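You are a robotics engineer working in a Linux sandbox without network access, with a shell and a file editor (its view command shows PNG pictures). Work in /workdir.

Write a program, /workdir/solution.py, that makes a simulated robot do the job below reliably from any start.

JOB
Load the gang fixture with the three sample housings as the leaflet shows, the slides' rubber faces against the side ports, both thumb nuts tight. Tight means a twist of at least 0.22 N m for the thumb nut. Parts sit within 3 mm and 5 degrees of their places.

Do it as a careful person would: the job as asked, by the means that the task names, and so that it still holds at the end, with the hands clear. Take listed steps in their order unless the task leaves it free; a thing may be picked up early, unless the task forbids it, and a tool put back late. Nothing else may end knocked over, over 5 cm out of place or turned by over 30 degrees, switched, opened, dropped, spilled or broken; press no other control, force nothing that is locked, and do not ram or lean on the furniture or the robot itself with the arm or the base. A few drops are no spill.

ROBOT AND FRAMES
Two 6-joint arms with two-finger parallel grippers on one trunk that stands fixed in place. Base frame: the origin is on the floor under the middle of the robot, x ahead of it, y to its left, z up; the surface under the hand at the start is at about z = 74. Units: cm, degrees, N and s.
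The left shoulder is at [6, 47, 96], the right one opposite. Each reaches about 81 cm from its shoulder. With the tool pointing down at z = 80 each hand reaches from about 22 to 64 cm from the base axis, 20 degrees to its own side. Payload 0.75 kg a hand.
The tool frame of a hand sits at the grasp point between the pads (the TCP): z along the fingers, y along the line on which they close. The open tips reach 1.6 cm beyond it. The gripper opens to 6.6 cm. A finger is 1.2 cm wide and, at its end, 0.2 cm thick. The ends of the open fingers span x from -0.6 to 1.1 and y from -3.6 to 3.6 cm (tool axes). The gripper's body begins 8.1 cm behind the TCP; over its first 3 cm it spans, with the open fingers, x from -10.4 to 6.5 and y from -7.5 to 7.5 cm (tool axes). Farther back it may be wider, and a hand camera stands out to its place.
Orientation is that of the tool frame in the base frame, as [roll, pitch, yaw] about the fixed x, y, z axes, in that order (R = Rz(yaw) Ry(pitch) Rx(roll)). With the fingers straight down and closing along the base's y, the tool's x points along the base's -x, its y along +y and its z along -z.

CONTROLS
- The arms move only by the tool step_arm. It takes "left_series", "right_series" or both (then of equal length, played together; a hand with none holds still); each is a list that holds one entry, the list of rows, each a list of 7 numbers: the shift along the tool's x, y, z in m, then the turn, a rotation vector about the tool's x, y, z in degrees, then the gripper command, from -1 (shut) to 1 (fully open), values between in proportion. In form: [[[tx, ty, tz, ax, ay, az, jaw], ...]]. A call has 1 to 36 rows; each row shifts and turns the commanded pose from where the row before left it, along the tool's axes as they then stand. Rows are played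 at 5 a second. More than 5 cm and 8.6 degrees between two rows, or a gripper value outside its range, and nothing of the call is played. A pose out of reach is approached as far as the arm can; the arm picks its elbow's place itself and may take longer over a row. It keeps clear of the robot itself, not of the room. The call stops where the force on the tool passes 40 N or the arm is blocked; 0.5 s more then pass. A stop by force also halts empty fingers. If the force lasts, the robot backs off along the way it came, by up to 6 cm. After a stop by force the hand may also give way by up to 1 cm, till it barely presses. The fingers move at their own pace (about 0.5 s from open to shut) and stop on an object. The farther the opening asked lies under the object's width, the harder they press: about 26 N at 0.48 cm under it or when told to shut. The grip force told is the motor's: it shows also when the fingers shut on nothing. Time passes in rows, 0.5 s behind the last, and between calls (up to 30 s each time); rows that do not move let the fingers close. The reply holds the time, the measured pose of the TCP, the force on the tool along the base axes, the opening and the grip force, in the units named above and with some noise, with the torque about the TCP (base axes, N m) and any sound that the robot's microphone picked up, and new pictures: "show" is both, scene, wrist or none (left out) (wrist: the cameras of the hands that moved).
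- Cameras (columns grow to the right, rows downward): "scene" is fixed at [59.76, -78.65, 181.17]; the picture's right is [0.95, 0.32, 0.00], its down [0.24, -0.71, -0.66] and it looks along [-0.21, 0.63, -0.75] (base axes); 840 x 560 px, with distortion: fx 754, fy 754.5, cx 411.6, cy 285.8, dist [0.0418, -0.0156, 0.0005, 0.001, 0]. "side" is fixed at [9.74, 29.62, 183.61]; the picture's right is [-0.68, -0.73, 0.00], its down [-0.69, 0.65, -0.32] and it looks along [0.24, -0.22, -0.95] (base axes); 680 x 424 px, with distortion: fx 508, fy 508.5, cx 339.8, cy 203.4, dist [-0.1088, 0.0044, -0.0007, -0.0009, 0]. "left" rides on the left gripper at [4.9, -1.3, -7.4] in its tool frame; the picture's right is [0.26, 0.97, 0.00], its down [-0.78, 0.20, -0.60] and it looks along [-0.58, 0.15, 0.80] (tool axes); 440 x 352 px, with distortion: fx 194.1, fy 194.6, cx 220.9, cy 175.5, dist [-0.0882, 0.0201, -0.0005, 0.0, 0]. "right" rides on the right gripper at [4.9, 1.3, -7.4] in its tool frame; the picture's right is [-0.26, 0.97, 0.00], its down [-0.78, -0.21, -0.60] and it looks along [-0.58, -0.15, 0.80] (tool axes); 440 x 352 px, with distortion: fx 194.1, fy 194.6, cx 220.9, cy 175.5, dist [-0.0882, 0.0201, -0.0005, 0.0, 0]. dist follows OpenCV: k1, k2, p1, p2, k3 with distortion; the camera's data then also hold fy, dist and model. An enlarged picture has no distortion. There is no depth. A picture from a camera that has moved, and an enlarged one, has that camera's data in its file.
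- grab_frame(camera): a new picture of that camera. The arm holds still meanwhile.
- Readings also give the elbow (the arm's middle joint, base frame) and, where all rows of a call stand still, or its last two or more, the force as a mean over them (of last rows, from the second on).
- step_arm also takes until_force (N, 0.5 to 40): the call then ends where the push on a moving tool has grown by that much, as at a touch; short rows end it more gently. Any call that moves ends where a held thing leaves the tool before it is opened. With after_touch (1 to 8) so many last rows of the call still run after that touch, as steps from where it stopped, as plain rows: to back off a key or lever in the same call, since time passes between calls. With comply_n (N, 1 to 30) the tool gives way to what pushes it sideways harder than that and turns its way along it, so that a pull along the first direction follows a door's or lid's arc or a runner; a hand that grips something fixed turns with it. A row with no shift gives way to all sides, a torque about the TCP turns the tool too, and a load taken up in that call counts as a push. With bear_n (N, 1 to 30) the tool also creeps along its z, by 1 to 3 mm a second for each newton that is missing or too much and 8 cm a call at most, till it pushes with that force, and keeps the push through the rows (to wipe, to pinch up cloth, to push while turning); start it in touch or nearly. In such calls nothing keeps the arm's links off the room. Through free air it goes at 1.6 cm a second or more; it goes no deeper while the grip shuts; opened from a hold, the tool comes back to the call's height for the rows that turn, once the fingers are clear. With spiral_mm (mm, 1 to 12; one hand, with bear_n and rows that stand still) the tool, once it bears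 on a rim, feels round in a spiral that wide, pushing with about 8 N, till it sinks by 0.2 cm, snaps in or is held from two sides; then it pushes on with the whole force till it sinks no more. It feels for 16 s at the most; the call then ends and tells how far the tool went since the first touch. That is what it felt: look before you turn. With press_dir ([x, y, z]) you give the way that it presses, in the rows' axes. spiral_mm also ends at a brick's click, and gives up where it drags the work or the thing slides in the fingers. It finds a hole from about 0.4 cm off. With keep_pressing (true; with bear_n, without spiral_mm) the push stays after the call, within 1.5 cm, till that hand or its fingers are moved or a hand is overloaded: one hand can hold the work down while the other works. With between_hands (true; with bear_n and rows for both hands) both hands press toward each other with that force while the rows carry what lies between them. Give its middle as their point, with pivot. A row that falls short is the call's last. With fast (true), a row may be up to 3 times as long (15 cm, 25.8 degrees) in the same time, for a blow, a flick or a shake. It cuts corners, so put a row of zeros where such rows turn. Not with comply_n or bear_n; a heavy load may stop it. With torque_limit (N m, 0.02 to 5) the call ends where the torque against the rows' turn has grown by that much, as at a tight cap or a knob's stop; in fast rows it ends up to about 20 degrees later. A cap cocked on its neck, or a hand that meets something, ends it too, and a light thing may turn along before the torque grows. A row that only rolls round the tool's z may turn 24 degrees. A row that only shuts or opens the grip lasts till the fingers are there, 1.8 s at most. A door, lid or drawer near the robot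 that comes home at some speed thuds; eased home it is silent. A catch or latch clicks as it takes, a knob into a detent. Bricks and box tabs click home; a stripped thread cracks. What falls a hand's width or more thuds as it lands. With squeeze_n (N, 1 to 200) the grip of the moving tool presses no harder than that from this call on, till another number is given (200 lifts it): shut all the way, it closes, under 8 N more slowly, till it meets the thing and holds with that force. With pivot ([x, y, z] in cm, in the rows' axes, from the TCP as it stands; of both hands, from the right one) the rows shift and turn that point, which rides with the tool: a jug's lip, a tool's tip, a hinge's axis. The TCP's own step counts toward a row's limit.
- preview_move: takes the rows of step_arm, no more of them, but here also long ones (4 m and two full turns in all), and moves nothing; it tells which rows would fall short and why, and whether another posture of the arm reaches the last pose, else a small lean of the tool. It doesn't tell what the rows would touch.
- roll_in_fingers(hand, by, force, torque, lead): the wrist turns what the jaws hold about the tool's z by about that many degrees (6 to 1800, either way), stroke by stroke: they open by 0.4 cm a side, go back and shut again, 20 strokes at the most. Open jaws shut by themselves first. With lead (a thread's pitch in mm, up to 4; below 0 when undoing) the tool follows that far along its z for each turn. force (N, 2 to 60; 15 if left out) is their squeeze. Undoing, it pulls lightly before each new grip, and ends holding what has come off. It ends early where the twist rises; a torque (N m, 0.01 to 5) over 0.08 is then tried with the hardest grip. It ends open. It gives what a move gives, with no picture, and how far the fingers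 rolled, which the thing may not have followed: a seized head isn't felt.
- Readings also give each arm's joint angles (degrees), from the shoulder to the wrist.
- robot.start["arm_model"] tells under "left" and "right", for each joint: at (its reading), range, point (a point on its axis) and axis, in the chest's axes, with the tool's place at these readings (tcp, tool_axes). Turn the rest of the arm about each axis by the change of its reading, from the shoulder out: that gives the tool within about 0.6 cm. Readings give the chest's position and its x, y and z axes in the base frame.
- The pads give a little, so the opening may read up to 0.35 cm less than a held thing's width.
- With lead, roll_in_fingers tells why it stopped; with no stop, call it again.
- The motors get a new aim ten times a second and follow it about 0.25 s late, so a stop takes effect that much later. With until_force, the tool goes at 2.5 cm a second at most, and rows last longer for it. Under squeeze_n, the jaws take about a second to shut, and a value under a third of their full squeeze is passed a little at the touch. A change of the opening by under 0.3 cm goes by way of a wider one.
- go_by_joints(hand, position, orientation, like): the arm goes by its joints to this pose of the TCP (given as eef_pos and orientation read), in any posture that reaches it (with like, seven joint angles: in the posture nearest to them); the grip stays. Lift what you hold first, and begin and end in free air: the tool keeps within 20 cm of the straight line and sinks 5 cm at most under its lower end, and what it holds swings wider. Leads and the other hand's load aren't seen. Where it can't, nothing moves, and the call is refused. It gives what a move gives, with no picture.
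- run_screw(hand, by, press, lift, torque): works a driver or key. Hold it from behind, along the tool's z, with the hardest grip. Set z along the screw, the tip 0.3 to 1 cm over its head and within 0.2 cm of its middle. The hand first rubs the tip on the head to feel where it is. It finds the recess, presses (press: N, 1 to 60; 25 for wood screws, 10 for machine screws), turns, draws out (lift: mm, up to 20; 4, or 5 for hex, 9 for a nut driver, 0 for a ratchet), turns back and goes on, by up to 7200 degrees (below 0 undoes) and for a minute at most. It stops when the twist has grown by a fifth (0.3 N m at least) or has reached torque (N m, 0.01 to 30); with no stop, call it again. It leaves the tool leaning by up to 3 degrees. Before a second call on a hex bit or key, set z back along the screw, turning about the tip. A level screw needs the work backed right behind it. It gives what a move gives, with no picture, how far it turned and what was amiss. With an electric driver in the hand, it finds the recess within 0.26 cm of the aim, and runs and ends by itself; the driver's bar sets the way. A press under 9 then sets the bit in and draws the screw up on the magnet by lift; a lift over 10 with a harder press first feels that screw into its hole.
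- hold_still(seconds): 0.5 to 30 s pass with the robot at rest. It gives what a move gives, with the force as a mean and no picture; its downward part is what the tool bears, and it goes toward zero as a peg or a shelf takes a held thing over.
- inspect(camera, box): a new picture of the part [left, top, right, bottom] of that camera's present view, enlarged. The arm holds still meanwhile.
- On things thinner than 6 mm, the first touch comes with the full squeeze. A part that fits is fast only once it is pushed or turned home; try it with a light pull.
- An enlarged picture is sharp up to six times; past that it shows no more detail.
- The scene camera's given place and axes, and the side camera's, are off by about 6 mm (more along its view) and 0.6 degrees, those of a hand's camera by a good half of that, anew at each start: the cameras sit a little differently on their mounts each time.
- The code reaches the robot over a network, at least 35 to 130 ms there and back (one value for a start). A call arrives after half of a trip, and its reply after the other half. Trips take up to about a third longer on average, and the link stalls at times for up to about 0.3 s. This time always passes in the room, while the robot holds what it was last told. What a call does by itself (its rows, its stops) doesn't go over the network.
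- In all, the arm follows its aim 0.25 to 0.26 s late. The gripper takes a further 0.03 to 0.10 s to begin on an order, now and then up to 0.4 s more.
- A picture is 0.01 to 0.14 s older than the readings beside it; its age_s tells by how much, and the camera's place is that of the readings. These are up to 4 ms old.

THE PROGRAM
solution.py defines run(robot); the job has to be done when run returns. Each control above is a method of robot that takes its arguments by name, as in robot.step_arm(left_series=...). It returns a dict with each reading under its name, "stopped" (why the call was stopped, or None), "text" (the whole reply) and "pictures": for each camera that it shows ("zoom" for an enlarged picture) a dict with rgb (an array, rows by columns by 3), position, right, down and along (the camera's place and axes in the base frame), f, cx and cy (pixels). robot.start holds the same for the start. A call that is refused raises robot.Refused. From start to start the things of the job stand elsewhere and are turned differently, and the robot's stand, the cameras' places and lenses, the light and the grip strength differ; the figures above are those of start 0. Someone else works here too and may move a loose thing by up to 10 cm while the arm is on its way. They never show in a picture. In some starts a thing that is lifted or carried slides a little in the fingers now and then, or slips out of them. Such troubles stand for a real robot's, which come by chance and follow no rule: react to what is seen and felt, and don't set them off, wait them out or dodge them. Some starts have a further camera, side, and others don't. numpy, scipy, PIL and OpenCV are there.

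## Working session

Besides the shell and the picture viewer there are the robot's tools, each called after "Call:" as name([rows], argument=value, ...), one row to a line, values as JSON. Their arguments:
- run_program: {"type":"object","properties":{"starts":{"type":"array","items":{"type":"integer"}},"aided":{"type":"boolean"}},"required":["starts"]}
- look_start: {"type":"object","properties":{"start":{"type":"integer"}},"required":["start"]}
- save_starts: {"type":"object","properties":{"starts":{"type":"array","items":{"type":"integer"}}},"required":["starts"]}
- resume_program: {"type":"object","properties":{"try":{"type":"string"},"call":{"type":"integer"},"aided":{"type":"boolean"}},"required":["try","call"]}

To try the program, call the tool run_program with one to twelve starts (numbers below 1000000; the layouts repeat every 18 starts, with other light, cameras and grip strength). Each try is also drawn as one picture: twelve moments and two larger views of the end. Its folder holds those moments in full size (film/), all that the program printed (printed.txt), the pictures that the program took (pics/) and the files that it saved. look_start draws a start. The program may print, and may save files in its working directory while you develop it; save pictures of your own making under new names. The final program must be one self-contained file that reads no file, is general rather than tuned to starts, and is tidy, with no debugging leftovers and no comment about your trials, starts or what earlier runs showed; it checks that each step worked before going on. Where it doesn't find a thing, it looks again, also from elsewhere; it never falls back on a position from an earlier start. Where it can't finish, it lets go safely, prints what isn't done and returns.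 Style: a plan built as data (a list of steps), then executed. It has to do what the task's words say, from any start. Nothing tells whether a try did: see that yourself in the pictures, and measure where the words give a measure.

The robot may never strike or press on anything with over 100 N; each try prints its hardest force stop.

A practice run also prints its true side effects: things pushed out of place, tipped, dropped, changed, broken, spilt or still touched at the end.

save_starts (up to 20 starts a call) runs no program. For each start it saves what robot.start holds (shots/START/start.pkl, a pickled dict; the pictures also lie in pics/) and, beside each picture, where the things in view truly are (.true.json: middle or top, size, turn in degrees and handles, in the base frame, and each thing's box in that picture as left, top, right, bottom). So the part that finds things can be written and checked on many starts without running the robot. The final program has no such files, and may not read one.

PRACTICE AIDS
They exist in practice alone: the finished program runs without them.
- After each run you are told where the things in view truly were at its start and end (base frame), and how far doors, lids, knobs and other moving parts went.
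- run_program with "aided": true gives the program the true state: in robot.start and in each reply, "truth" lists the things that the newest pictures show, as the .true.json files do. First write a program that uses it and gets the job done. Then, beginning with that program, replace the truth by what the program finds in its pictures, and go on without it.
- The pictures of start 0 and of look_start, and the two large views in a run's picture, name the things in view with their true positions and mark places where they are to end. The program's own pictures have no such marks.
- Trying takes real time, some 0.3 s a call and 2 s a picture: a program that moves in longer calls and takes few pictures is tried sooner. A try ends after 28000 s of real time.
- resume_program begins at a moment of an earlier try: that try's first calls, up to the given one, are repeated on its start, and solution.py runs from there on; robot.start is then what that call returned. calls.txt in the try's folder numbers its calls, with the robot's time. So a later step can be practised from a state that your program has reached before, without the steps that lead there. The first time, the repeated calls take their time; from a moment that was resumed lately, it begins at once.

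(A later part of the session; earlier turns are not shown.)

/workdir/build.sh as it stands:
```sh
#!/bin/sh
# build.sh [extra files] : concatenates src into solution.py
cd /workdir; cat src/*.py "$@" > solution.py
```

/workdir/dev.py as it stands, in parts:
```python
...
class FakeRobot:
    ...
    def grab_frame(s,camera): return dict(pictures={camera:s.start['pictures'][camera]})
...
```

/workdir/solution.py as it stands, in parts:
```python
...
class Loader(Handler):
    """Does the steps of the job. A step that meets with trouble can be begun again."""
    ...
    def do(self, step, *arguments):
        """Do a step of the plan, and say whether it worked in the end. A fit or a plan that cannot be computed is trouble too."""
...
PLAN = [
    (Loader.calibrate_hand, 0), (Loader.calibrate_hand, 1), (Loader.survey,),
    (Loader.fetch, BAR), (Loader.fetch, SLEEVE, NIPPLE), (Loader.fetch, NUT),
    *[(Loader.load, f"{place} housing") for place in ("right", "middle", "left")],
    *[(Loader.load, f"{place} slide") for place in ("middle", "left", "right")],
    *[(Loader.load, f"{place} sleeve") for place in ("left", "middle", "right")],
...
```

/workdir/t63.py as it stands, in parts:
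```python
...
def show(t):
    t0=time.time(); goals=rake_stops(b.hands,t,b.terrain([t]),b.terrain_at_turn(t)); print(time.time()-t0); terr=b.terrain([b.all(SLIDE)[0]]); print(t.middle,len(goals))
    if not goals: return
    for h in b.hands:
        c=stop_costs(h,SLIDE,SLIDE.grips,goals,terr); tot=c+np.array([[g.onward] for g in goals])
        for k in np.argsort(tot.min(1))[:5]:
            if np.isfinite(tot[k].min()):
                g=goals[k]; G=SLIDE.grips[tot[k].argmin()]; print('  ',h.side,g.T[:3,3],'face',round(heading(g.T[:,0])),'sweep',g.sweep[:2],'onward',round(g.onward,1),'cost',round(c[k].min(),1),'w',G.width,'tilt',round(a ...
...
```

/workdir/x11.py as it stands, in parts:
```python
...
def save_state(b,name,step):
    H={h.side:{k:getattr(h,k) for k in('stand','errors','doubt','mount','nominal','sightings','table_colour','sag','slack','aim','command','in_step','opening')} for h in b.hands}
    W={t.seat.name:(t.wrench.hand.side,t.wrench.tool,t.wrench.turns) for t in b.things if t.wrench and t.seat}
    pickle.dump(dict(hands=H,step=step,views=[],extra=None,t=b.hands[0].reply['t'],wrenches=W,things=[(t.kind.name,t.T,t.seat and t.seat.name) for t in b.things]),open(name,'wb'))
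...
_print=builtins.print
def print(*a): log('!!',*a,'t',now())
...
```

```bash
cd /workdir; cat src/k_job.py; wc -l src/*
```

```text
# ---------------------------------------------------------------- the job

ORDER = [HOUSING, SLIDE, SLEEVE, NIPPLE, BAR, NUT]


class Loader(Handler):
    """Does the steps of the job. A step that meets with trouble can be begun again."""

    def __init__(self, robot):
        super().__init__(robot)
        self.robot, self.seats, self.due = robot, fixture_seats(), []

    def loads(self):
        return [hand.load for hand in self.hands if hand.load]

    def easiest(self, things, stops):
        """The easiest carry of one of these things to one of these stops; None if there is none."""
        terrains = [self.terrain([thing]) for thing in things]
        carries = [Carry(hand, thing, stops, terrain) for thing, terrain in zip(things, terrains) for hand in self.hands]
        return min((carry for carry in carries if np.isfinite(carry.cost)), key=lambda carry: carry.cost, default=None)

    def plan_carry(self, things, goals):
        """The first carry on the easiest way of one of these things to one of the goals."""
        kind, seat = things[0].kind, goals[0].seat
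        carry = self.easiest(things, goals)
        if carry and carry.cost < 9 + goals[0].onward:
            return carry
        spare = [Stop(other.T, other) for other in self.seats.values()
                 if seat and not kind.small and other.kind is kind and other is not seat and not other.thing]
        for group in [things] + [[thing] for thing in things if len(things) > 1]:
            terrain = self.terrain(group if len(group) == 1 else ())
            carry = self.easiest(group, rate_stops(self.hands, kind, goals, spare + table_stops(kind, group, terrain), terrain))
            if carry:
                return carry
        return self.makeshift(things[0])

    def makeshift(self, thing):
        """A carry that at least gets a thing out of the hand and onto the table; None if it is not in a hand."""
        terrain = self.terrain([thing])
        for rest in slanted_rests(thing) if thing.held is not None else ():
            carry = self.easiest([thing], [Stop(T, makeshift=True) for T in free_places(thing.kind, rest, terrain, 150)])
            if carry:
                return carry
        return None

    def move(self, carry):
        log("   carry", carry.hand.side, carry.thing.kind.name, carry.thing.T[:3, 3], "to", carry.stop.seat and carry.stop.seat.name, carry.target[:3, 3], "sweep", carry.stop.sweep, "tilt", round(angle_between(carry.grip.T[:3, 2], -UP)), "yaw", round(heading(carry.grip.T[:3, 1])), "w", carry.grip.width, "cost", float(carry.cost), "t", carry.hand.reply["t"])
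        if carry.thing.held is None:
            self.pick(carry)
        self.put(carry)

    def terrain_at_turn(self, thing):
        """What will stand in the way when it is a thing's turn to be loaded."""
        before = ORDER[:ORDER.index(thing.kind)]
        loaded = sum((seat.kind.shape.bulk.at(seat.T) for seat in self.seats.values() if seat.kind in before), self.room())
        return Terrain(self.bulk([thing] + [other for other in self.things if other.kind in before]) + loaded)

    def set_out(self, thing):
        """Put a thing on the table where it is easy to take to a seat; says whether there is a way to."""
        goals = [Stop(seat.T, seat) for seat in self.seats.values() if seat.kind is thing.kind]
        places = table_stops(thing.kind, [thing], self.terrain([thing]))
        rated = rate_stops(self.hands, thing.kind, goals, places, self.terrain_at_turn(thing))
        carry = self.easiest([thing], rated[len(goals):]) or self.makeshift(thing)
        if carry:
            self.move(carry)
        return bool(carry)

    def rake(self, thing):
        """Push a thing that no hand can grip to where one can; says whether there is a way to."""
        goals = rake_stops(self.hands, thing, self.terrain([thing]), self.terrain_at_turn(thing)) if thing.kind.size < 12 else []
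        for goal in goals:
            goal.onward += self.random.uniform(0, 2 * thing.mishaps)
        slides = [slide for slide in self.all(SLIDE) if slide is not thing and slide.T[2, 2] > 0.9]
        slides = [slide for slide in slides if not slide.seat] or slides
        for _ in range(4):
            carry = self.plan_carry(slides, goals) if goals and slides else None
            if carry is None:
                return False
            slides, thing.missing, thing.mishaps = [carry.thing], carry.stop.sweep is not None, thing.mishaps + 1
            self.move(carry)
            if thing.missing:
                thing.T, thing.mishaps = shifted(thing.T, carry.stop.sweep), 0
                self.recover()
                return True
        return False

    def fetch(self, *kinds):
        """Set out, within easy reach, those things that the loaded fixture would be in the way of."""
        things = self.loads() + [thing for kind in kinds for thing in self.all(kind) if thing.held is None]
        for thing in things * 5:
            if thing in things:
                later = self.terrain_at_turn(thing)
                cost = min(stop_costs(hand, thing.kind, thing.kind.grips, [Stop(thing.T)], later).min() for hand in self.hands)
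                if thing.held is None and cost < (2.2 if thing.kind is BAR else 5) or self.set_out(thing):
                    things.remove(thing)
                else:
                    self.rake(thing)

    def stand_up(self, slide):
        """Stand a fallen slide on the table, and see where its rubber is."""
        for _ in range(4):
            if slide.held is None and abs(slide.T[2, 2]) > 0.9:
                return self.look_for_rubber(slide)
            carry = self.plan_carry([slide], [Stop(T) for T in free_places(SLIDE, pose(), self.terrain([slide]), 400)])
            if carry is None:
                break
            self.move(carry)
        raise Trouble("no way to stand a slide up")

    def fill(self, seat):
        """Bring a thing to a seat, or, if none can be gripped, at least within reach."""
        placed = [other.thing for other in self.due]
        things = self.loads() or [thing for thing in self.all(seat.kind) if thing not in placed]
        if things[0].kind is not seat.kind:
            return self.set_out(things[0])
        for thing in things:
            if thing.kind is SLIDE and thing.surety < Thing.SURE:
                self.stand_up(thing)
        for _ in range(5):
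            carry = self.plan_carry(things, [Stop(seat.T, seat)])
            if carry is None:
                if any(self.rake(thing) for thing in things if thing.held is None):
                    return
                if self.loads():
                    raise Trouble(f"no way to put the {seat.kind.name} down")
                raise min(things, key=lambda thing: thing.T[2, 2]).lost("cannot be gripped where it seems to be")
            things = [carry.thing]
            self.move(carry)
            if seat.thing:
                return

    def load(self, name):
        """Fill the seat of that name, after any earlier one that has been emptied."""
        if self.seats[name] not in self.due:
            self.due.append(self.seats[name])
        for _ in range(6):
            empty = [seat for seat in self.due if not seat.thing]
            if not empty:
                return
            self.fill(empty[0])
        raise Trouble(f"the {name} is not in its seat")

    def go_to_nut(self, name):
        """Start the nut of that name on its stud, unless it is on it, and bring the open hand over it."""
        self.load(name)
        nut = self.seats[name].thing
        nut.wrench.hand.opening = Hand.OPEN
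        self.hover(nut.wrench.hand, nut.wrench.tool, 4.0)
        return nut

    def run_down(self, name):
        """Turn a nut most of the way down its stud, so that the bar stays level when the other one is tightened."""
        nut = self.go_to_nut(name)
        while nut.wrench.turns < 4.4:
            if self.turn_nut(nut, 2 * Wrench.SPAN) < 30:
                raise Trouble(f"the {name} binds")
        self.leave_nut(nut)

    def tighten(self, name):
        """Turn a nut till, in a slow stroke from a new grip, it takes the full torque at once; see that it is down."""
        nut, angle = self.go_to_nut(name), Wrench.SLOW
        for _ in range(20):
            turned = self.turn_nut(nut, angle)
            if turned < 30 and angle == Wrench.SLOW:
                break
            angle = Wrench.SLOW * (2 if turned > angle - 10 else 1)
        else:
            raise nut.lost("does not get tight")
        self.leave_nut(nut)
        descent = self.nut_descent(nut)
        log("      descent", descent)
        if descent is not None and descent < 0.3:
            nut.wrench.turns = 0.0
        if nut.wrench.turns < 4:
            raise Trouble(f"the {name} binds")
        print(f"The {name} takes {Wrench.TORQUE} N m after {nut.wrench.turns:.1f} turns.")

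    def calibrate_hand(self, number):
        self.calibrate(self.hands[number])

    def park(self):
        for hand in self.hands:
            self.travel_alone(hand, hand.rest)

    def back_off(self, hand):
        """Let go of what is not the hand's load, and rise clear of all things."""
        hand.relax()
        if hand.load and not hand.holds():
            hand.load.T = hand.tool @ hand.load.held
            print(hand.load.lost("has left the fingers"))
            hand.load = None
        if not hand.load and hand.opening == 0:
            hand.set_opening(min(hand.width + PLAY, hand.OPEN))
        gap = self.terrain([hand.load]).gaps(hand.tool, hand.outline(), 1)[0]
        if gap < 1:
            self.rise(hand, hand.tool, min(max(-gap, 1.5), 10))

    def recover(self):
        for hand in self.hands:
            self.back_off(hand)
        for thing in self.things:
            if thing.missing:
                for load in self.loads():
                    self.set_out(load)
                seats = [seat for seat in self.due if seat.kind is thing.kind and not seat.thing]
                self.search(thing, seats)
                for seat in seats:
                    off = thing.T[:3, 3] - seat.T[:3, 3]
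                    if norm(off[:2]) < 1 and off[2] > -1.4:
                        thing.seat, seat.thing = seat, (thing if thing.wrench and off[2] < 0 else None)

    def do(self, step, *arguments):
        """Do a step of the plan, and say whether it worked in the end. A fit or a plan that cannot be computed is trouble too."""
        troubles = 0
        while troubles < 11:
            try:
                if troubles:
                    self.recover()
                step(self, *arguments)
                return True
            except (Trouble, self.robot.Refused, ValueError, cv2.error) as trouble:
                print(f"{step.__name__}: {trouble}")
                troubles += getattr(trouble, "weight", 1)
        return False

    def give_up(self):
        """Put down what the hands hold, and take them out of the way."""
        for thing in self.loads():
            carry = self.makeshift(thing)
            if carry:
                self.hover(carry.hand, carry.target @ inverse(thing.held), 4.0)
                self.set_down(carry.hand, carry.target)
        self.park()


PLAN = [
    (Loader.calibrate_hand, 0), (Loader.calibrate_hand, 1), (Loader.survey,),
    (Loader.fetch, BAR), (Loader.fetch, SLEEVE, NIPPLE), (Loader.fetch, NUT),
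    *[(Loader.load, f"{place} housing") for place in ("right", "middle", "left")],
    *[(Loader.load, f"{place} slide") for place in ("middle", "left", "right")],
    *[(Loader.load, f"{place} sleeve") for place in ("left", "middle", "right")],
    *[(Loader.load, f"{place} nipple") for place in ("left", "middle", "right")],
    (Loader.load, "bar"),
    *[(step, f"{place} nut") for place in ("right", "left") for step in (Loader.load, Loader.run_down)],
    *[(Loader.tighten, f"{place} nut") for place in ("left", "right", "left", "right")],
    (Loader.park,),
]


def run(robot):
    loader = Loader(robot)
    for number, step in enumerate(PLAN):
        if not loader.do(*step):
            for thing in loader.things:
                thing.missing = False
            loader.do(Loader.give_up)
            print("Not done:", "; ".join(" ".join([step.__name__, *map(str, what)]) for step, *what in PLAN[number:]))
            return
    print("The fixture is loaded and both nuts are tight.")
   126 src/a_geom.py
   342 src/b_fit.py
   288 src/c_models.py
   154 src/d_find.py
   234 src/e_arm.py
    81 src/f_hand.py
    95 src/g_plan.py
   266 src/h_bench.py
   161 src/i_moves.py
   403 src/j_skills.py
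   261 src/k_job.py
  2411 total
```

```bash
cd /workdir; cat src/h_bench.py
```

```text
# ---------------------------------------------------------------- the bench as the robot knows it

SHELF_EDGE = 53
WALLS = Bulk([box_corners((-60, 45), (61, 70), (0, 90)), box_corners((-60, -12.5), (SHELF_EDGE, 70), (0, 90))])
UNSURVEYED = Bulk([box_corners((-26, 45), (-66, 60), (0, 15)),
                   np.vstack([box_corners((9, 45), (-45, 45), (0,)), box_corners((24, 45), (-45, 45), (27,))])])
ROBOT_PLATE = Bulk([box_corners((-20, 17.8), (-65, 65), (77, 83.6))])
SCORE = itemgetter(0)
INVENTORY = {HOUSING: 3, SLIDE: 3, BAR: 1, LEAFLET: 1, SLEEVE: 3, NIPPLE: 3, NUT: 2, NIPPLE_HOLDER: 1}


class Thing:
    """A thing on the bench. Its surety is the evidence so far that it does not lie the other way round.

    Mishaps count the vain tries to pick it up, blurs the pictures in which it did not show clearly.
    """

    SURE = 0.3

    def __init__(self, kind, T):
        self.kind, self.T, self.missing, self.mishaps, self.blurs = kind, T, False, 0, 0
        self.surety = 0.1 if kind.small else self.SURE
        self.held = self.grip = self.seat = self.wrench = None

    def lost(self, why):
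        """Note that the thing's place is no longer known; gives the trouble to raise."""
        if self.seat and self.seat.thing is self:
            self.seat.thing = None
        self.held, self.seat, self.missing = None, None, True
        return Trouble(f"a {self.kind.name} {why}")

    @property
    def middle(self):
        return apply(self.T, self.kind.shape.middle)

    @property
    def corners(self):
        return apply(self.T, self.kind.shape.corners)


class Bench:
    """Keeps track of the things, and moves the hands among them to look."""

    def __init__(self, robot):
        self.hands = [Hand(robot, side) for side in ("left", "right")]
        self.things, self.views, self.surveyed = [Thing(FIXTURE, pose())], [], False
        self.random = np.random.default_rng(1)

    def all(self, kind):
        return [thing for thing in self.things if thing.kind is kind]

    def bulk(self, without=()):
        return sum((thing.kind.shape.bulk.at(thing.T) for thing in self.things
                    if thing not in without and not thing.missing), Bulk())

    def room(self):
        return WALLS + ROBOT_PLATE.at(self.hands[0].base())

    def terrain(self, without=(), unknown=True):
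        bulk = self.bulk(without) + self.room()
        return Terrain(bulk + UNSURVEYED if unknown and not self.surveyed else bulk)

    def expose(self, views, without=()):
        """Give the views their cameras' true places, and all that may hide something in them."""
        others = self.bulk(without)
        for view in views:
            tool = view.hand.true_pose(view.q)
            view.T, view.blockers = tool @ view.hand.mount, view.hand.fingers(view.width).at(tool) + others
        return views

    def travel(self, hand, goal):
        """Take a hand through free air to these joint readings, after the other hand has made room."""
        for other in self.hands:
            if other is not hand and abs(other.q - other.rest).max() > 8:
                self.travel_alone(other, other.rest)
        self.travel_alone(hand, goal)

    def travel_alone(self, hand, goal):
        if not hand.in_step:
            hand.synchronise()
        hand.follow(find_route(hand, goal, self.terrain([hand.load])), 3.6)

    def viewpoints(self, hand, lowest):
        """Some random joint readings, with their tool poses, at which the hand looks down from free air."""
        q = self.random.uniform([-75, 2, 30, -55, 22, -130], [75, 55, 120, 55, 112, 130], (20000, 6))
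        tools = hand.true_pose(q)
        cameras = tools @ hand.mount
        keep = (abs(tools[:, 2, 3] - lowest - 5) < 5) & (tools[:, 2, 2] < -0.6) & (cameras[:, 2, 2] < -0.55)
        keep &= (abs(tools[:, 1, 3]) < 45) & (tools[:, 0, 3] > -32) & (q[:, 0] < hand.HIGH[0] - 5)
        keep[keep] = self.terrain().gaps(tools[keep], gripper(hand.sign, hand.OPEN).body, 2)[0] > 3
        return q[keep], tools[keep]

    def look_from(self, hand, q, points=None):
        """A picture, past the open fingers of an empty hand, from these joint readings."""
        hand.opening = hand.OPEN
        self.travel(hand, q)
        return hand.snap(points)

    def calibrate(self, hand):
        """Look at the fixture from several sides till the arm's true kinematics are known."""
        if hand is not self.hands[0]:
            hand.stand = self.hands[0].base()
        views, failures, centre = [], 0, 3 * UP
        for _ in range(24):
            q, tools = self.viewpoints(hand, 28 if len(hand.sightings) < 2 else 20)
            shown = hand.would_see(tools, FIXTURE.probes(pose())[0] * (1.0 if hand.sightings else 1.6)).mean(1)
            J = hand.slopes(q, centre) / np.repeat([0.06, 0.15], 3)[:, None]
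            gains = np.linalg.slogdet(np.eye(6) + J @ hand.doubt @ np.swapaxes(J, 1, 2))[1] * bool(hand.sightings)
            gains += 8 * shown - 0.1 * np.linalg.norm(tools[:, :3, 3] - centre, axis=1) - abs(q - hand.q).max(1) / 120
            views.append(self.look_from(hand, q[gains.argmax()]))
            if len(views) == 1:
                hand.learn_mount(views)
            hand.table_colour = table_colour(self.expose(views, self.things))
            if hand.sightings:
                fit = fit_shape(views[-1:], FIXTURE.shape, pose(), hand.spread(hand.q, centre), centre, tries=150)
            else:
                fit = self.first_sighting(views[-1], centre)
            log(hand.side, "calibration view", hand.q, fit.share, fit.count)
            if fit.share > 0.55 and fit.count > 100:
                hand.sight(views[-1], fit)
                failures = 0
            elif (failures := failures + 1) % 3 == 0:
                hand.sightings = []
                hand.calibrate()
            if len(hand.sightings) == 7:
                hand.learn_mount(views)
                hand.calibrate()
                hand.keep_elbow_within(SHELF_EDGE - 5.5)
                self.views += views
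                return
        raise Trouble(f"the {hand.side} camera does not find the fixture")

    def first_sighting(self, view, centre):
        """Search a whole picture for the fixture: roughly by its dark nests, then by its edges."""
        places = grid([[-20, -25], [20, 25]], 1.0)
        place = places[Evidence(NEST_BLOCK, pose(), [view]).rate(pose(places)).argmax()]
        ray, spread = unit(place + centre - view.eye), np.diag([1, 1, 1, 2, 2, 3.0]) ** 2
        spread[:3, :3] += 4 * np.outer(ray, ray)
        fits = [fit_shape([view], FIXTURE.shape, pose(start), spread, start + centre, tries=200)
                for start in place + grid([[-6, -7.5], [7, 8]], 3.0)]
        return max(fits, key=lambda fit: fit.share * (fit.count > 100))

    def scan(self, hand, area, count, earlier=()):
        """Take pictures of an area of the table, each of what the ones before have shown least."""
        points = grid(area, max(1.5, np.ptp(area, axis=0).max() / 18))
        points[:, 2] = self.terrain(unknown=False).heights(points) + 1
        points = points[points[:, 2] < (14 if self.surveyed else 2.5)]
        views, tried = list(earlier), np.zeros(len(points))
        for _ in range(count):
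            seen = sum(view.sees(points) * nearness(view.eye, points) for view in self.expose(views))
            q, tools = (part[:600] for part in self.viewpoints(hand, 19))
            shown = hand.would_see(tools, points) * nearness((tools @ hand.mount)[:, None, :3, 3], points)
            best = (shown @ np.exp(-seen - tried) * (1 - abs(q - hand.q).max(1) / 600)).argmax()
            views.append(self.look_from(hand, q[best]))
            tried += shown[best] / 2
        return views[len(earlier):]

    def discover(self, kind, needed):
        """A score and the pose for one more thing of a kind in the pictures so far: on the table, else in its holder."""
        area, others = [[10, -20], [32, 20]] if kind is LEAFLET else WORK_AREA, self.bulk(self.all(HOLDERS.get(kind)))
        score, T = recognise(kind, area, self.expose(self.views), others)
        if kind.small and kind in HOLDERS and score < needed:
            score, T = max((score, T), recognise(kind, area, self.views, others, HOLDER_FLOOR), key=SCORE)
        if kind.small and score > needed - 0.15 and (score < needed or T[2, 2] < 0.9):
            score, T = max((score, T), self.study(kind, T, self.views), key=SCORE)
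        return score, T

    def survey(self):
        """Look over the table, again and from elsewhere if need be, till all things on it are known."""
        for needed in (0.7, 0.65, 0.6):
            for hand in self.hands:
                half = np.array([[-24.0, -10], [24, 50]]) * [1, -hand.sign]
                self.views += self.scan(hand, np.sort(half, axis=0), 5, self.views)
            for kind, count in INVENTORY.items():
                while len(self.all(kind)) < count:
                    score, T = self.discover(kind, needed)
                    if score < needed:
                        break
                    self.things.append(Thing(kind, T))
            missing = [kind for kind, count in INVENTORY.items() if len(self.all(kind)) < count]
            if not missing:
                break
        if any(kind.grips for kind in missing):
            raise Trouble("not all found: " + ", ".join(kind.name for kind in missing))
        for slide in self.all(SLIDE):
            self.find_rubber(slide, self.views)
        slides = np.array([slide.T for slide in self.all(SLIDE)])
        self.things.append(Thing(SLIDE_HOLDER, pose(slides[:, :3, 3].mean(0) * [1, 1, 0], slides[0, :3, :3])))
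        self.surveyed = True

    def guesses(self, kind, last, area, views, seats):
        """Scores and poses, the best first, for a thing last known in this pose: at rest, aslant or in a seat."""
        others = self.bulk(self.all(HOLDERS.get(kind)))
        found = [recognise(kind, area, self.expose(views), others, enough=np.inf)]
        if found[0][0] < 1:
            found += [recognise(kind, area, views, others, level, np.inf) for level in self.ledges(kind, area)]
            likely = [last] + ([seat.T for seat in seats] if kind.small else [T for score, T in found[:2] if score > 0.2])
            found += [recognise_aslant(kind, T, views) for T in likely] + [judge(kind, seat.T, views) for seat in seats]
        log("   guesses", kind.name, [round(float(pair[0]), 2) for pair in found])
        return sorted(found, key=SCORE, reverse=True)

    def study(self, kind, T, views, seats=()):
        """A score and the pose, after a close look, for a thing that the views seem to show in pose T."""
        views += self.expose([self.look_at(apply(T, kind.shape.corners))])
        if not kind.small:
            return judge(kind, T, views)[0], T
        return self.guesses(kind, T, apply(T, kind.shape.middle)[:2] + [[-2], [2]], views[-1:], seats)[0]

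    def search(self, thing, seats):
        """Look for a missing thing in ever wider areas around its last known place, and in these seats."""
        kind, views, last = thing.kind, [], thing.middle
        hands = sorted(self.hands, key=lambda hand: norm(apply(hand.base(), hand.shoulder) - last))
        for radius, counts, needed in ((8, (2, 0), 0.9), (14, (2, 2), 0.85), (28, (4, 3), 0.8), (99, (5, 5), 0.75)):
            area = np.clip([last[:2] - radius, last[:2] + radius], *WORK_AREA)
            for hand, count in zip(hands, counts):
                views += self.scan(hand, area, 0 if hand.load else count, views)
            log("   search", kind.name, radius)
            for score, T in self.guesses(kind, thing.T, area, views, seats)[:2]:
                if score > 0.6 and (score < 1 or kind.small):
                    score, T = self.study(kind, T, views, seats)
                if score > needed - 0.1 * kind.small:
                    log("   found", T[:3, 2:].T.ravel())
                    thing.T, thing.missing, thing.surety = T, False, Thing(kind, T).surety
                    if kind is SLIDE and not self.find_rubber(thing, views, ends=2):
                        thing.surety = 0.0
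                    return
        raise Trouble(f"a {kind.name} is not to be found", 5)

    def look_at(self, points, along=-UP, without=()):
        """An enlarged picture of these points, by the hand that can best look at them about along this direction."""
        middle, bulk, choices = points.mean(0), self.bulk(without), []
        for hand in self.hands:
            q, tools = self.viewpoints(hand, 17)
            eyes = (tools @ hand.mount)[:, :3, 3]
            shown = hand.would_see(tools, spread_out(points, 12)).mean(1)
            merits = shown * nearness(eyes, middle) * (1 + unit(middle - eyes) @ along)
            choices += [(merits[k] * (1.1 - bulk.hides(eyes[k], points).mean()), hand, q[k])
                        for k in np.argsort(-merits)[:25] if not hand.load]
        _, hand, q = max(choices, key=SCORE)
        return self.look_from(hand, q, middle + 1.2 * (points - middle))

    def ledges(self, kind, area):
        """The heights of the flat tops in an area that a thing may have fallen on, and on which it would show."""
        heights = self.terrain().heights(grid(area, 0.5))
        levels = (PLATE,) if kind is NUT else (PLATE, FLOOR, 3.2)
        return [level for level in levels if (abs(heights - level) < 0.4).sum() > 30]

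    def find_rubber(self, slide, views, ends=1):
        """Turn a slide's pose so that its rubber lies where the views show it; says whether they do show it."""
        self.expose(views, [slide])
        poses = [slide.T @ end @ pose(R=rot_z(yaw)) for end in (pose(), end_over(10.6))[:ends] for yaw in (0, 180)]
        shown = np.array([rubber_shown(T, views) for T in poses])
        slide.T = poses[(np.minimum(shown, 0.6) + 0.3 * np.maximum(shown, 0) + [0.1 * T[2, 2] for T in poses]).argmax()]
        log("   rubber", shown, slide.T[:3, :3:2].T.ravel())
        return shown.max() > 0.3

    def look_for_rubber(self, slide):
        """Look at a standing slide from both sides, to see on which face and at which end its rubber is."""
        views = []
        for face in (slide.T, slide.T @ pose(R=rot_z(180))):
            views.append(self.look_at(slide.corners, 3 * face[:3, 0], [slide]))
            if self.find_rubber(slide, views, ends=2):
                break
        slide.surety = Thing.SURE
```

```bash
cd /workdir; python3 -c "
import cv2,numpy as np
d='runs/052_start147/'
a=cv2.imread(d+'film/09_940s.png'); print(a.shape)
b=cv2.imread(d+'pics/647_zoom.png'); c=cv2.imread(d+'pics/648_zoom.png'); print(b.shape,c.shape)
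H=700
r=lambda x: cv2.resize(x,(int(x.shape[1]*H/x.shape[0]),H))
cv2.imwrite('tmp/show.png',np.hstack([r(a),r(c)]))
"; cat runs/052_start147/pics/648_zoom.json; cat runs/052_start147/pics/647_zoom.json; grep -n "BAR\b" src/*.py | cut -c1-220; cat src/i_moves.py | sed -n 1,75p
```

```text
(400, 640, 3)
(351, 440, 3) (351, 440, 3)
{"position": [55.9, 3.89, 103.13], "right": [-0.9655, -0.2271, 0.1274], "down": [-0.2299, 0.9731, -0.0072], "along": [-0.1224, -0.0363, -0.9918], "f": 175.6, "cx": 220.8, "cy": 174.4, "age_s": 0.032}{"position": [55.9, 3.89, 103.14], "right": [-0.9655, -0.227, 0.1274], "down": [-0.2298, 0.9732, -0.0073], "along": [-0.1224, -0.0363, -0.9918], "f": 175.6, "cx": 220.8, "cy": 174.4, "age_s": 0.032}src/c_models.py:277:BAR = Kind("bar", bar_shape(), (110, 165), (0.3, 9), ANY, turns=2,
src/h_bench.py:11:INVENTORY = {HOUSING: 3, SLIDE: 3, BAR: 1, LEAFLET: 1, SLEEVE: 3, NIPPLE: 3, NUT: 2, NIPPLE_HOLDER: 1}
src/i_moves.py:46:    seats.append(Seat("bar", BAR, (PORT_X, 0, PLATE + 11.03), 2.25, marks=np.outer(STUDS, Y)))
src/j_skills.py:111:        if thing.kind is BAR and thing.blurs < 3 and not holes_shown(seen.T, view):
src/j_skills.py:240:        if seat.kind is BAR and height > seat.entered:
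src/k_job.py:5:ORDER = [HOUSING, SLIDE, SLEEVE, NIPPLE, BAR, NUT]
src/k_job.py:96:                if thing.held is None and cost < (2.2 if thing.kind is BAR else 5) or self.set_out(thing):
src/k_job.py:240:    (Loader.fetch, BAR), (Loader.fetch, SLEEVE, NIPPLE), (Loader.fetch, NUT),


# ---------------------------------------------------------------- seats, and the way of a thing to its seat

class Seat:
    """A place for a thing, on the fixture or on the thing in another seat.

    entry is how high the thing is when it begins to enter, and marks are its points that have to be in line then.
    lead is how far toward +x it had best go on the lower, middle and upper part of its way down, and lean
    by how many degrees its foot is best swung that way for the last slot.
    """

    def __init__(self, name, kind, offset, entry, under=None, marks=((0, 0, 0),), lead=(0, 0, 0), lean=0):
        self.name, self.kind, self.offset, self.entry, self.under = name, kind, pose(offset), entry, under
        self.marks, self.lead, self.lean = np.array(marks, float), lead, lean
        self.entered, self.thing = 1.9 if kind is SLIDE else min(0.77, entry - 0.05), None

    @property
    def T(self):
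        if self.under is None:
            return self.offset
        return (self.under.thing or self.under).T @ self.offset

    def way(self, tool, height):
        """The pose of the tool, given as it will be in the end, when the thing is still so high over its place."""
        tool = shifted(tool, np.interp(height, (4.5, 6.5, 8.6), self.lead) * X + height * UP)
        lean = self.lean * np.interp(height, (0.6, 1.8, 3.2, 4.2), (0, -1, -1, 0))
        return twisted(tool, np.r_[0, 0, 0, lean * Y], apply(self.T, self.entry * UP))

    def next_nudge(self, nudge, height, attempt):
        """How far to aim off after a thing has stuck. A slide's height tells on what: side port, back wall or guides."""
        if self.kind is not SLIDE:
            return 0.12 * np.array([0 * X, X, -X, Y, -Y, 0 * X, 0 * X])[attempt]
        if height > 4.8:
            return nudge + 0.22 * np.sign(height - 6.9) * X
        return nudge * X + Y * (height > 3.2) * (-nudge[1] if nudge[1] > 0 else 0.25 - nudge[1])


def fixture_seats():
    seats = []
    for name, y in zip(("left", "middle", "right"), NESTS):
        nest = Seat(f"{name} housing", HOUSING, (-1.5, y, FLOOR), 1.75, marks=(-4 * X, 6 * X), lead=(-0.1,) * 3)
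        port = Seat(f"{name} sleeve", SLEEVE, PORT - 0.84 * UP, 0.84, nest)
        seats += [nest, Seat(f"{name} slide", SLIDE, (6.65, y, FLOOR), 8.95, lead=(-0.1, 0.1, 0.4), lean=3), port,
                  Seat(f"{name} nipple", NIPPLE, 0.64 * UP, 1.21, port)]
    seats.append(Seat("bar", BAR, (PORT_X, 0, PLATE + 11.03), 2.25, marks=np.outer(STUDS, Y)))
    seats += [Seat(f"{name} nut", NUT, (PORT_X, y, STUD_TOP - 0.2), 0.2) for name, y in zip(("left", "right"), STUDS)]
    return {seat.name: seat for seat in seats}


class Stop:
    """Where a thing may be brought, a seat or a place on the table, and what its further way would cost.

    With a sweep, the thing is not let go of there, but drawn that far over the table as a rake.
    At a makeshift stop it will not stay as it is put.
    """

    def __init__(self, T, seat=None, onward=0.0, sweep=None, makeshift=False, entry=2.5):
        self.T, self.seat, self.onward, self.sweep, self.makeshift = T, seat, onward, sweep, makeshift
        self.rise = 0.7 + (seat.entry if seat else entry * (T[2, 3] > 0.3))


def stop_costs(hand, kind, grips, stops, terrain):
    """The cost of each grip at each stop, with the thing turned in the best of its equal ways; the table's edge adds to it."""
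    poses, rises = np.array([stop.T for stop in stops]), np.array([stop.rise for stop in stops])
    costs = grip_costs(hand, kind, grips, poses, rises, terrain).min(1)
    swept = [k for k, stop in enumerate(stops) if stop.sweep is not None]
    for share in (0.5, 1) if swept else ():
        further = shifted(poses[swept], [share * stops[k].sweep for k in swept])
        costs[swept] = np.maximum(costs[swept], grip_costs(hand, kind, grips, further, rises[swept], terrain).min(1))
    topple = 4 * abs(poses[:, 0, 0]) * (kind is SLIDE)
    costs += 0.25 * np.maximum(TABLE_EDGE + 8 + topple - (poses @ np.r_[kind.shape.middle, 1])[:, 0], 0)[:, None]
    return np.where(np.outer([bool(stop.seat) for stop in stops], [grip.loose for grip in grips]), np.inf, costs)
```

View /workdir/tmp/show.png

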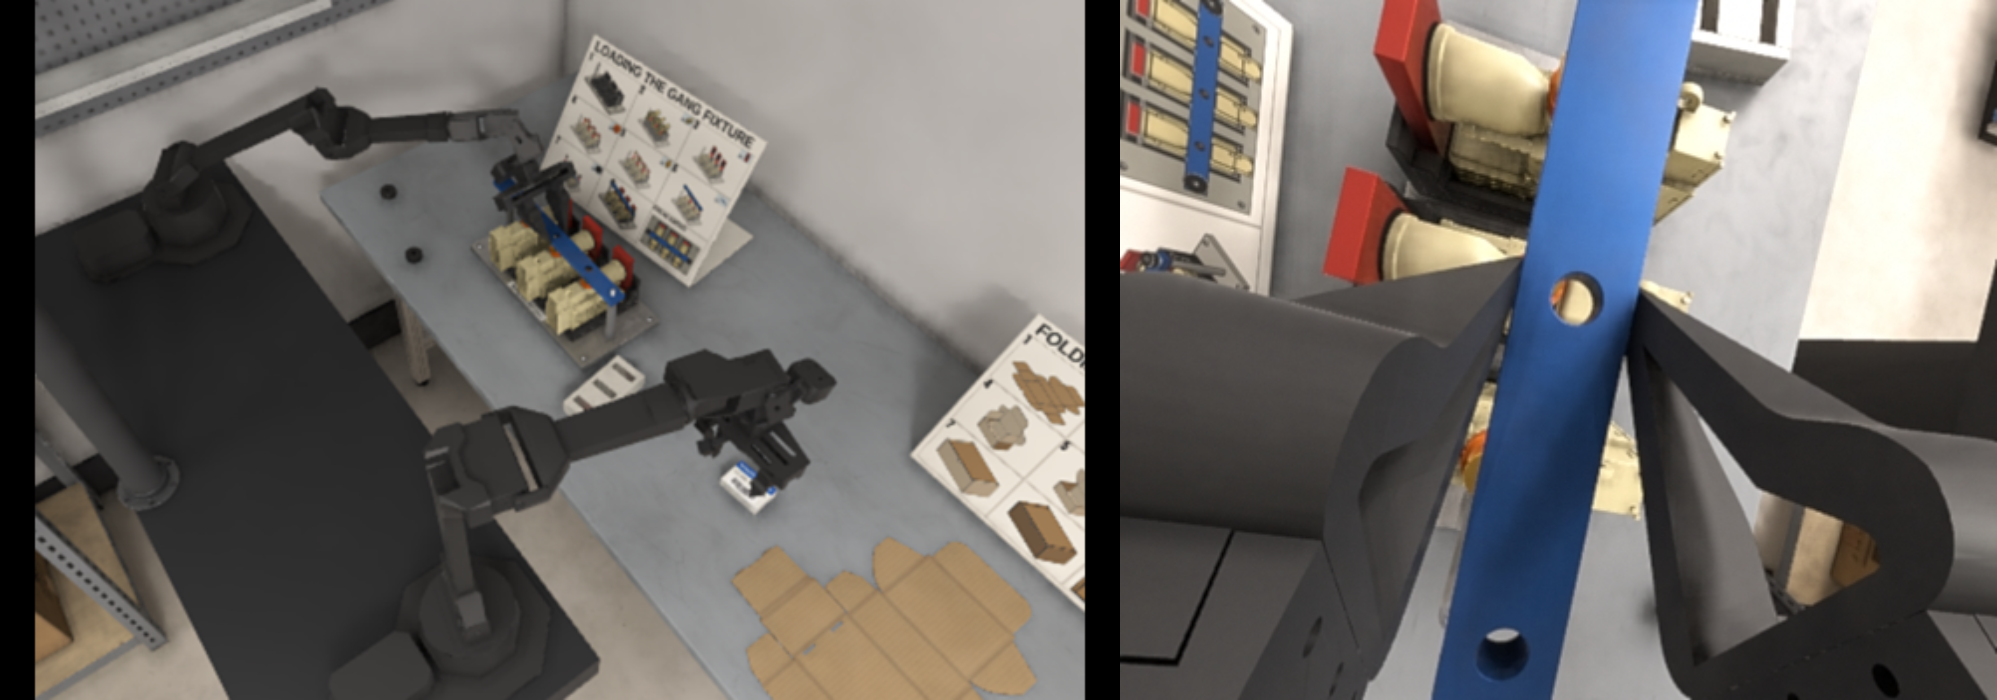

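```bash
cd /workdir; cat xlog.py | head -40; cat > x12.py <<'EOF'
_run11=run
def show_truth(robot,tag):
    r=robot.grab_frame(camera='scene')
    for cam in ('left',):
        r2=robot.grab_frame(camera=cam)
    for x in (r.get('truth') or [])+(r2.get('truth') or []):
        if x['name'] in('clamp bar','test nipple'): _print(tag,x['name'],x['centre'],x['foot_top_z'],x['yaw'],x['tilt'])
    _print(tag,{k:r[k] for k in('t','left_eef_pos','left_orientation','left_contact_force','left_ft_torque','left_width','left_joint angles')})
def run(robot):
    global LAST,REUSE
    if robot.start['t']<10:
        LAST=4; REUSE=False
        b=Loader(robot); globals()['B']=b; b.start=147
        for step,*a in PLAN[:3]: b.do(step,*a)
        save_state(b,'step3.pkl',3)
    else:
        show_truth(robot,'probe')
        robot.inspect(camera='scene',box=[300,130,520,290])
EOF
./build.sh xlog.py x11.py x12.py; python3 -c "import ast;ast.parse(open('solution.py').read())"; head -5 runs/052_start147/calls.txt
```

```text
import pickle, time, builtins, resource
_LOG = open("log.txt", "w")
np.set_printoptions(precision=2, suppress=True, linewidth=200)
def log(*a):
    builtins.print(*[round(x, 2) if isinstance(x, float) else x for x in a], file=_LOG, flush=True)
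RECENT, COUNT = [], [0]
_VIEWS = open("views.pkl", "wb")
def flush_views(keep):
    while len(RECENT) > keep:
        v=RECENT.pop(0); d={k:x for k,x in v.__dict__.items() if k not in('hand','blockers','blurred','rgb')}; d['side']=v.hand.side
        d['fitted']=d['fitted'][:3]+((d['fitted'][3].planes.astype('f4'),d['fitted'][3].middles,d['fitted'][3].radii),) if 'fitted' in d else None
        if d['fitted'] is None: del d['fitted']
        d['jpg']=cv2.imencode('.png',v.rgb)[1]; pickle.dump(d,_VIEWS); _VIEWS.flush()
_snap = Hand.snap
def snap(self, points=None):
    flush_views(0)
    v = _snap(self, points); RECENT.append(v); v.number = COUNT[0]; COUNT[0] += 1; return v
Hand.snap = snap
def dump(b, name, extra=None):
    flush_views(0)
    H={h.side:{k:getattr(h,k) for k in('stand','errors','doubt','mount','nominal','sightings','table_colour','q')} for h in b.hands}
    pickle.dump(dict(views=[],hands=H,extra=extra,things=[(t.kind.name,t.T,t.seat) for t in b.things]),open(name,'wb'))
1 0.1 s grab_frame
2 0.1 s grab_frame
3 1.1 s go_by_joints
4 3.3 s step_arm
5 4.1 s go_by_joints
```

Call:
resume_program(try="052_start147", call=609, aided=true)

```text
start 147: the program crashed; ended at 927 s after 2 calls; force stops 0; side effects: fx bar is still touched; picture: runs/053_start147/film.png
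truly, at the start (base frame, cm): sample housing middle [61.3, 22.7, 79.2], turned 154.0 degrees; blanking slide middle [43.0, -24.3, 79.9], turned -81.0 degrees; sealing sleeve middle [36.0, -8.1, 74.9], turned 8.0 degrees; test nipple middle [65.1, -22.9, 75.8], turned -76.0 degrees; sample housing middle [55.5, 35.1, 79.2], turned 180.0 degrees; blanking slide middle [47.7, -23.6, 79.9], turned -81.0 degrees; sealing sleeve middle [37.1, 6.1, 74.9], turned 137.0 degrees; test nipple middle [52.0, -42.9, 75.8], turned 164.0 degrees; sample housing middle [63.5, 44.2, 79.2], turned -175.0 degrees; blanking slide middle [52.5, -22.8, 79.9], turned -81.0 degrees; sealing sleeve middle [36.3, -29.2, 74.9], turned 163.0 degrees; test nipple middle [67.5, -38.0, 75.8], turned 66.0 degrees; clamp bar middle [43.0, 1.0, 74.6], turned -90.0 degrees; thumb nut middle [37.9, 23.3, 74.9], turned 5.0 degrees; thumb nut middle [42.6, 41.1, 74.9], turned -105.0 degrees; brown mailer left front ear middle [39.3, -72.1, 74.1], turned to -0.0 degrees (shut 90.0, open 0.0)
truly, at the end (base frame, cm): sample housing middle [55.5, 1.1, 81.4], turned -180.0 degrees; blanking slide middle [63.6, -8.0, 81.5], turned -89.0 degrees; sealing sleeve middle [55.9, 1.1, 84.3], turned 50.0 degrees; test nipple middle [55.9, 1.1, 85.8], turned -76.0 degrees; sample housing middle [55.5, -8.1, 81.4], turned 180.0 degrees; blanking slide middle [63.6, 10.1, 81.5], turned -90.0 degrees; sealing sleeve middle [56.0, 10.1, 84.3], turned -180.0 degrees; test nipple middle [56.0, 10.1, 85.8], turned -121.0 degrees; sample housing middle [55.6, 10.0, 81.4], turned -180.0 degrees; blanking slide middle [63.6, 1.0, 81.5], turned -90.0 degrees; sealing sleeve middle [56.0, -8.1, 84.3], turned -46.0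 degrees; test nipple middle [55.9, -8.1, 85.8], turned 81.0 degrees; clamp bar middle [55.4, 1.4, 91.7], turned -89.0 degrees; thumb nut middle [37.9, 23.3, 74.9], turned 5.0 degrees; thumb nut middle [42.6, 41.1, 74.9], turned -105.0 degrees; leaflet middle [82.9, 8.4, 87.3], turned -83.0 degrees
truly, parts that move: brown mailer left front ear turns from 90 (shut) to 0 (open) degrees: -0 at the start, -0 to -0 on the way, -0 at the end; brown mailer left inner wall turns from 90 (shut) to 0 (open) degrees: 0 at the start, 0 to 0 on the way, 0 at the end
probe test nipple [55.9, 1.1, 85.8] [84.0, 87.7] -76.0 0
probe test nipple [56.0, 10.1, 85.8] [84.0, 87.7] -121.0 0
probe test nipple [55.9, -8.1, 85.8] [84.0, 87.7] 81.0 0
probe clamp bar [55.3, 1.4, 91.3] [90.7, 91.9] -89.0 1
probe test nipple [55.9, 1.1, 85.8] [84.0, 87.7] -76.0 0
probe test nipple [56.0, 10.1, 85.8] [84.0, 87.7] -121.0 0
probe test nipple [55.9, -8.1, 85.8] [84.0, 87.7] 81.0 0
probe clamp bar [55.4, 1.4, 91.6] [90.9, 92.3] -89.0 1
Traceback (most recent call last):
  File "solution.py", line 2516, in run
    show_truth(robot,'probe')
    ~~~~~~~~~~^^^^^^^^^^^^^^^
  File "solution.py", line 2507, in show_truth
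    _print(tag,{k:r[k] for k in('t','left_eef_pos','left_orientation','left_contact_force','left_ft_torque','left_width','left_joint angles')})
                  ~^^^
KeyError: 't'
```

```bash
cd /workdir; cp final_c.py solution.py; cmp solution.py runs/052_start151/solution.py && echo "identical to the program of the last unaided batch"; python3 -c "
import runpy; m=runpy.run_path('solution.py'); print('loads; run =',callable(m['run']),'; plan steps:',len(m['PLAN']))"; grep -nE "\blog\(|pickle|\bopen\(|truth|imwrite|imread|np\.load|TODO|debug|start [0-9]|trial|batch" solution.py; grep -nE "^(import|from) " solution.py; for s in $(seq 140 151); do echo "$s: $(tail -1 runs/052_start$s/printed.txt | cut -c1-70)"; done
```

```text
identical to the program of the last unaided batch
loads; run = True ; plan steps: 28
242:        levels = np.log(cv2.GaussianBlur(self.rgb.astype(np.float32), (0, 0), 0.8) + 8) - table
249:            image = cv2.GaussianBlur(np.log(self.rgb.astype(np.float32) + 18), (0, 0), 0.8 * scale)
774:    return np.log(np.percentile(np.vstack(seen), 58, axis=0) + 8).astype(np.float32)
826:                trials = T @ pose(steps[:, :3] * [0.6 * step, 0.6 * step, 0], rot_z(steps[:, 3] * turn_step / 2))
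827:                rated = self.rate(trials)
828:                T = trials[rated.argmax()]
924:    `stand` is the pose of the robot's base frame. The readings are off from the truth; `errors` holds the
7:from copy import copy
8:from functools import cache, cached_property, partial
9:from itertools import product
10:from operator import itemgetter
12:import cv2
13:import numpy as np
14:from scipy.spatial import ConvexHull, KDTree
15:from scipy.spatial.transform import Rotation
140: The fixture is loaded and both nuts are tight.
141: The fixture is loaded and both nuts are tight.
142: The fixture is loaded and both nuts are tight.
143: The fixture is loaded and both nuts are tight.
144: The fixture is loaded and both nuts are tight.
145: The fixture is loaded and both nuts are tight.
146: The fixture is loaded and both nuts are tight.
147: Not done: load bar; load right nut; run_down right nut; load left nut;
148: The fixture is loaded and both nuts are tight.
149: The fixture is loaded and both nuts are tight.
150: The fixture is loaded and both nuts are tight.
151: The fixture is loaded and both nuts are tight.
```

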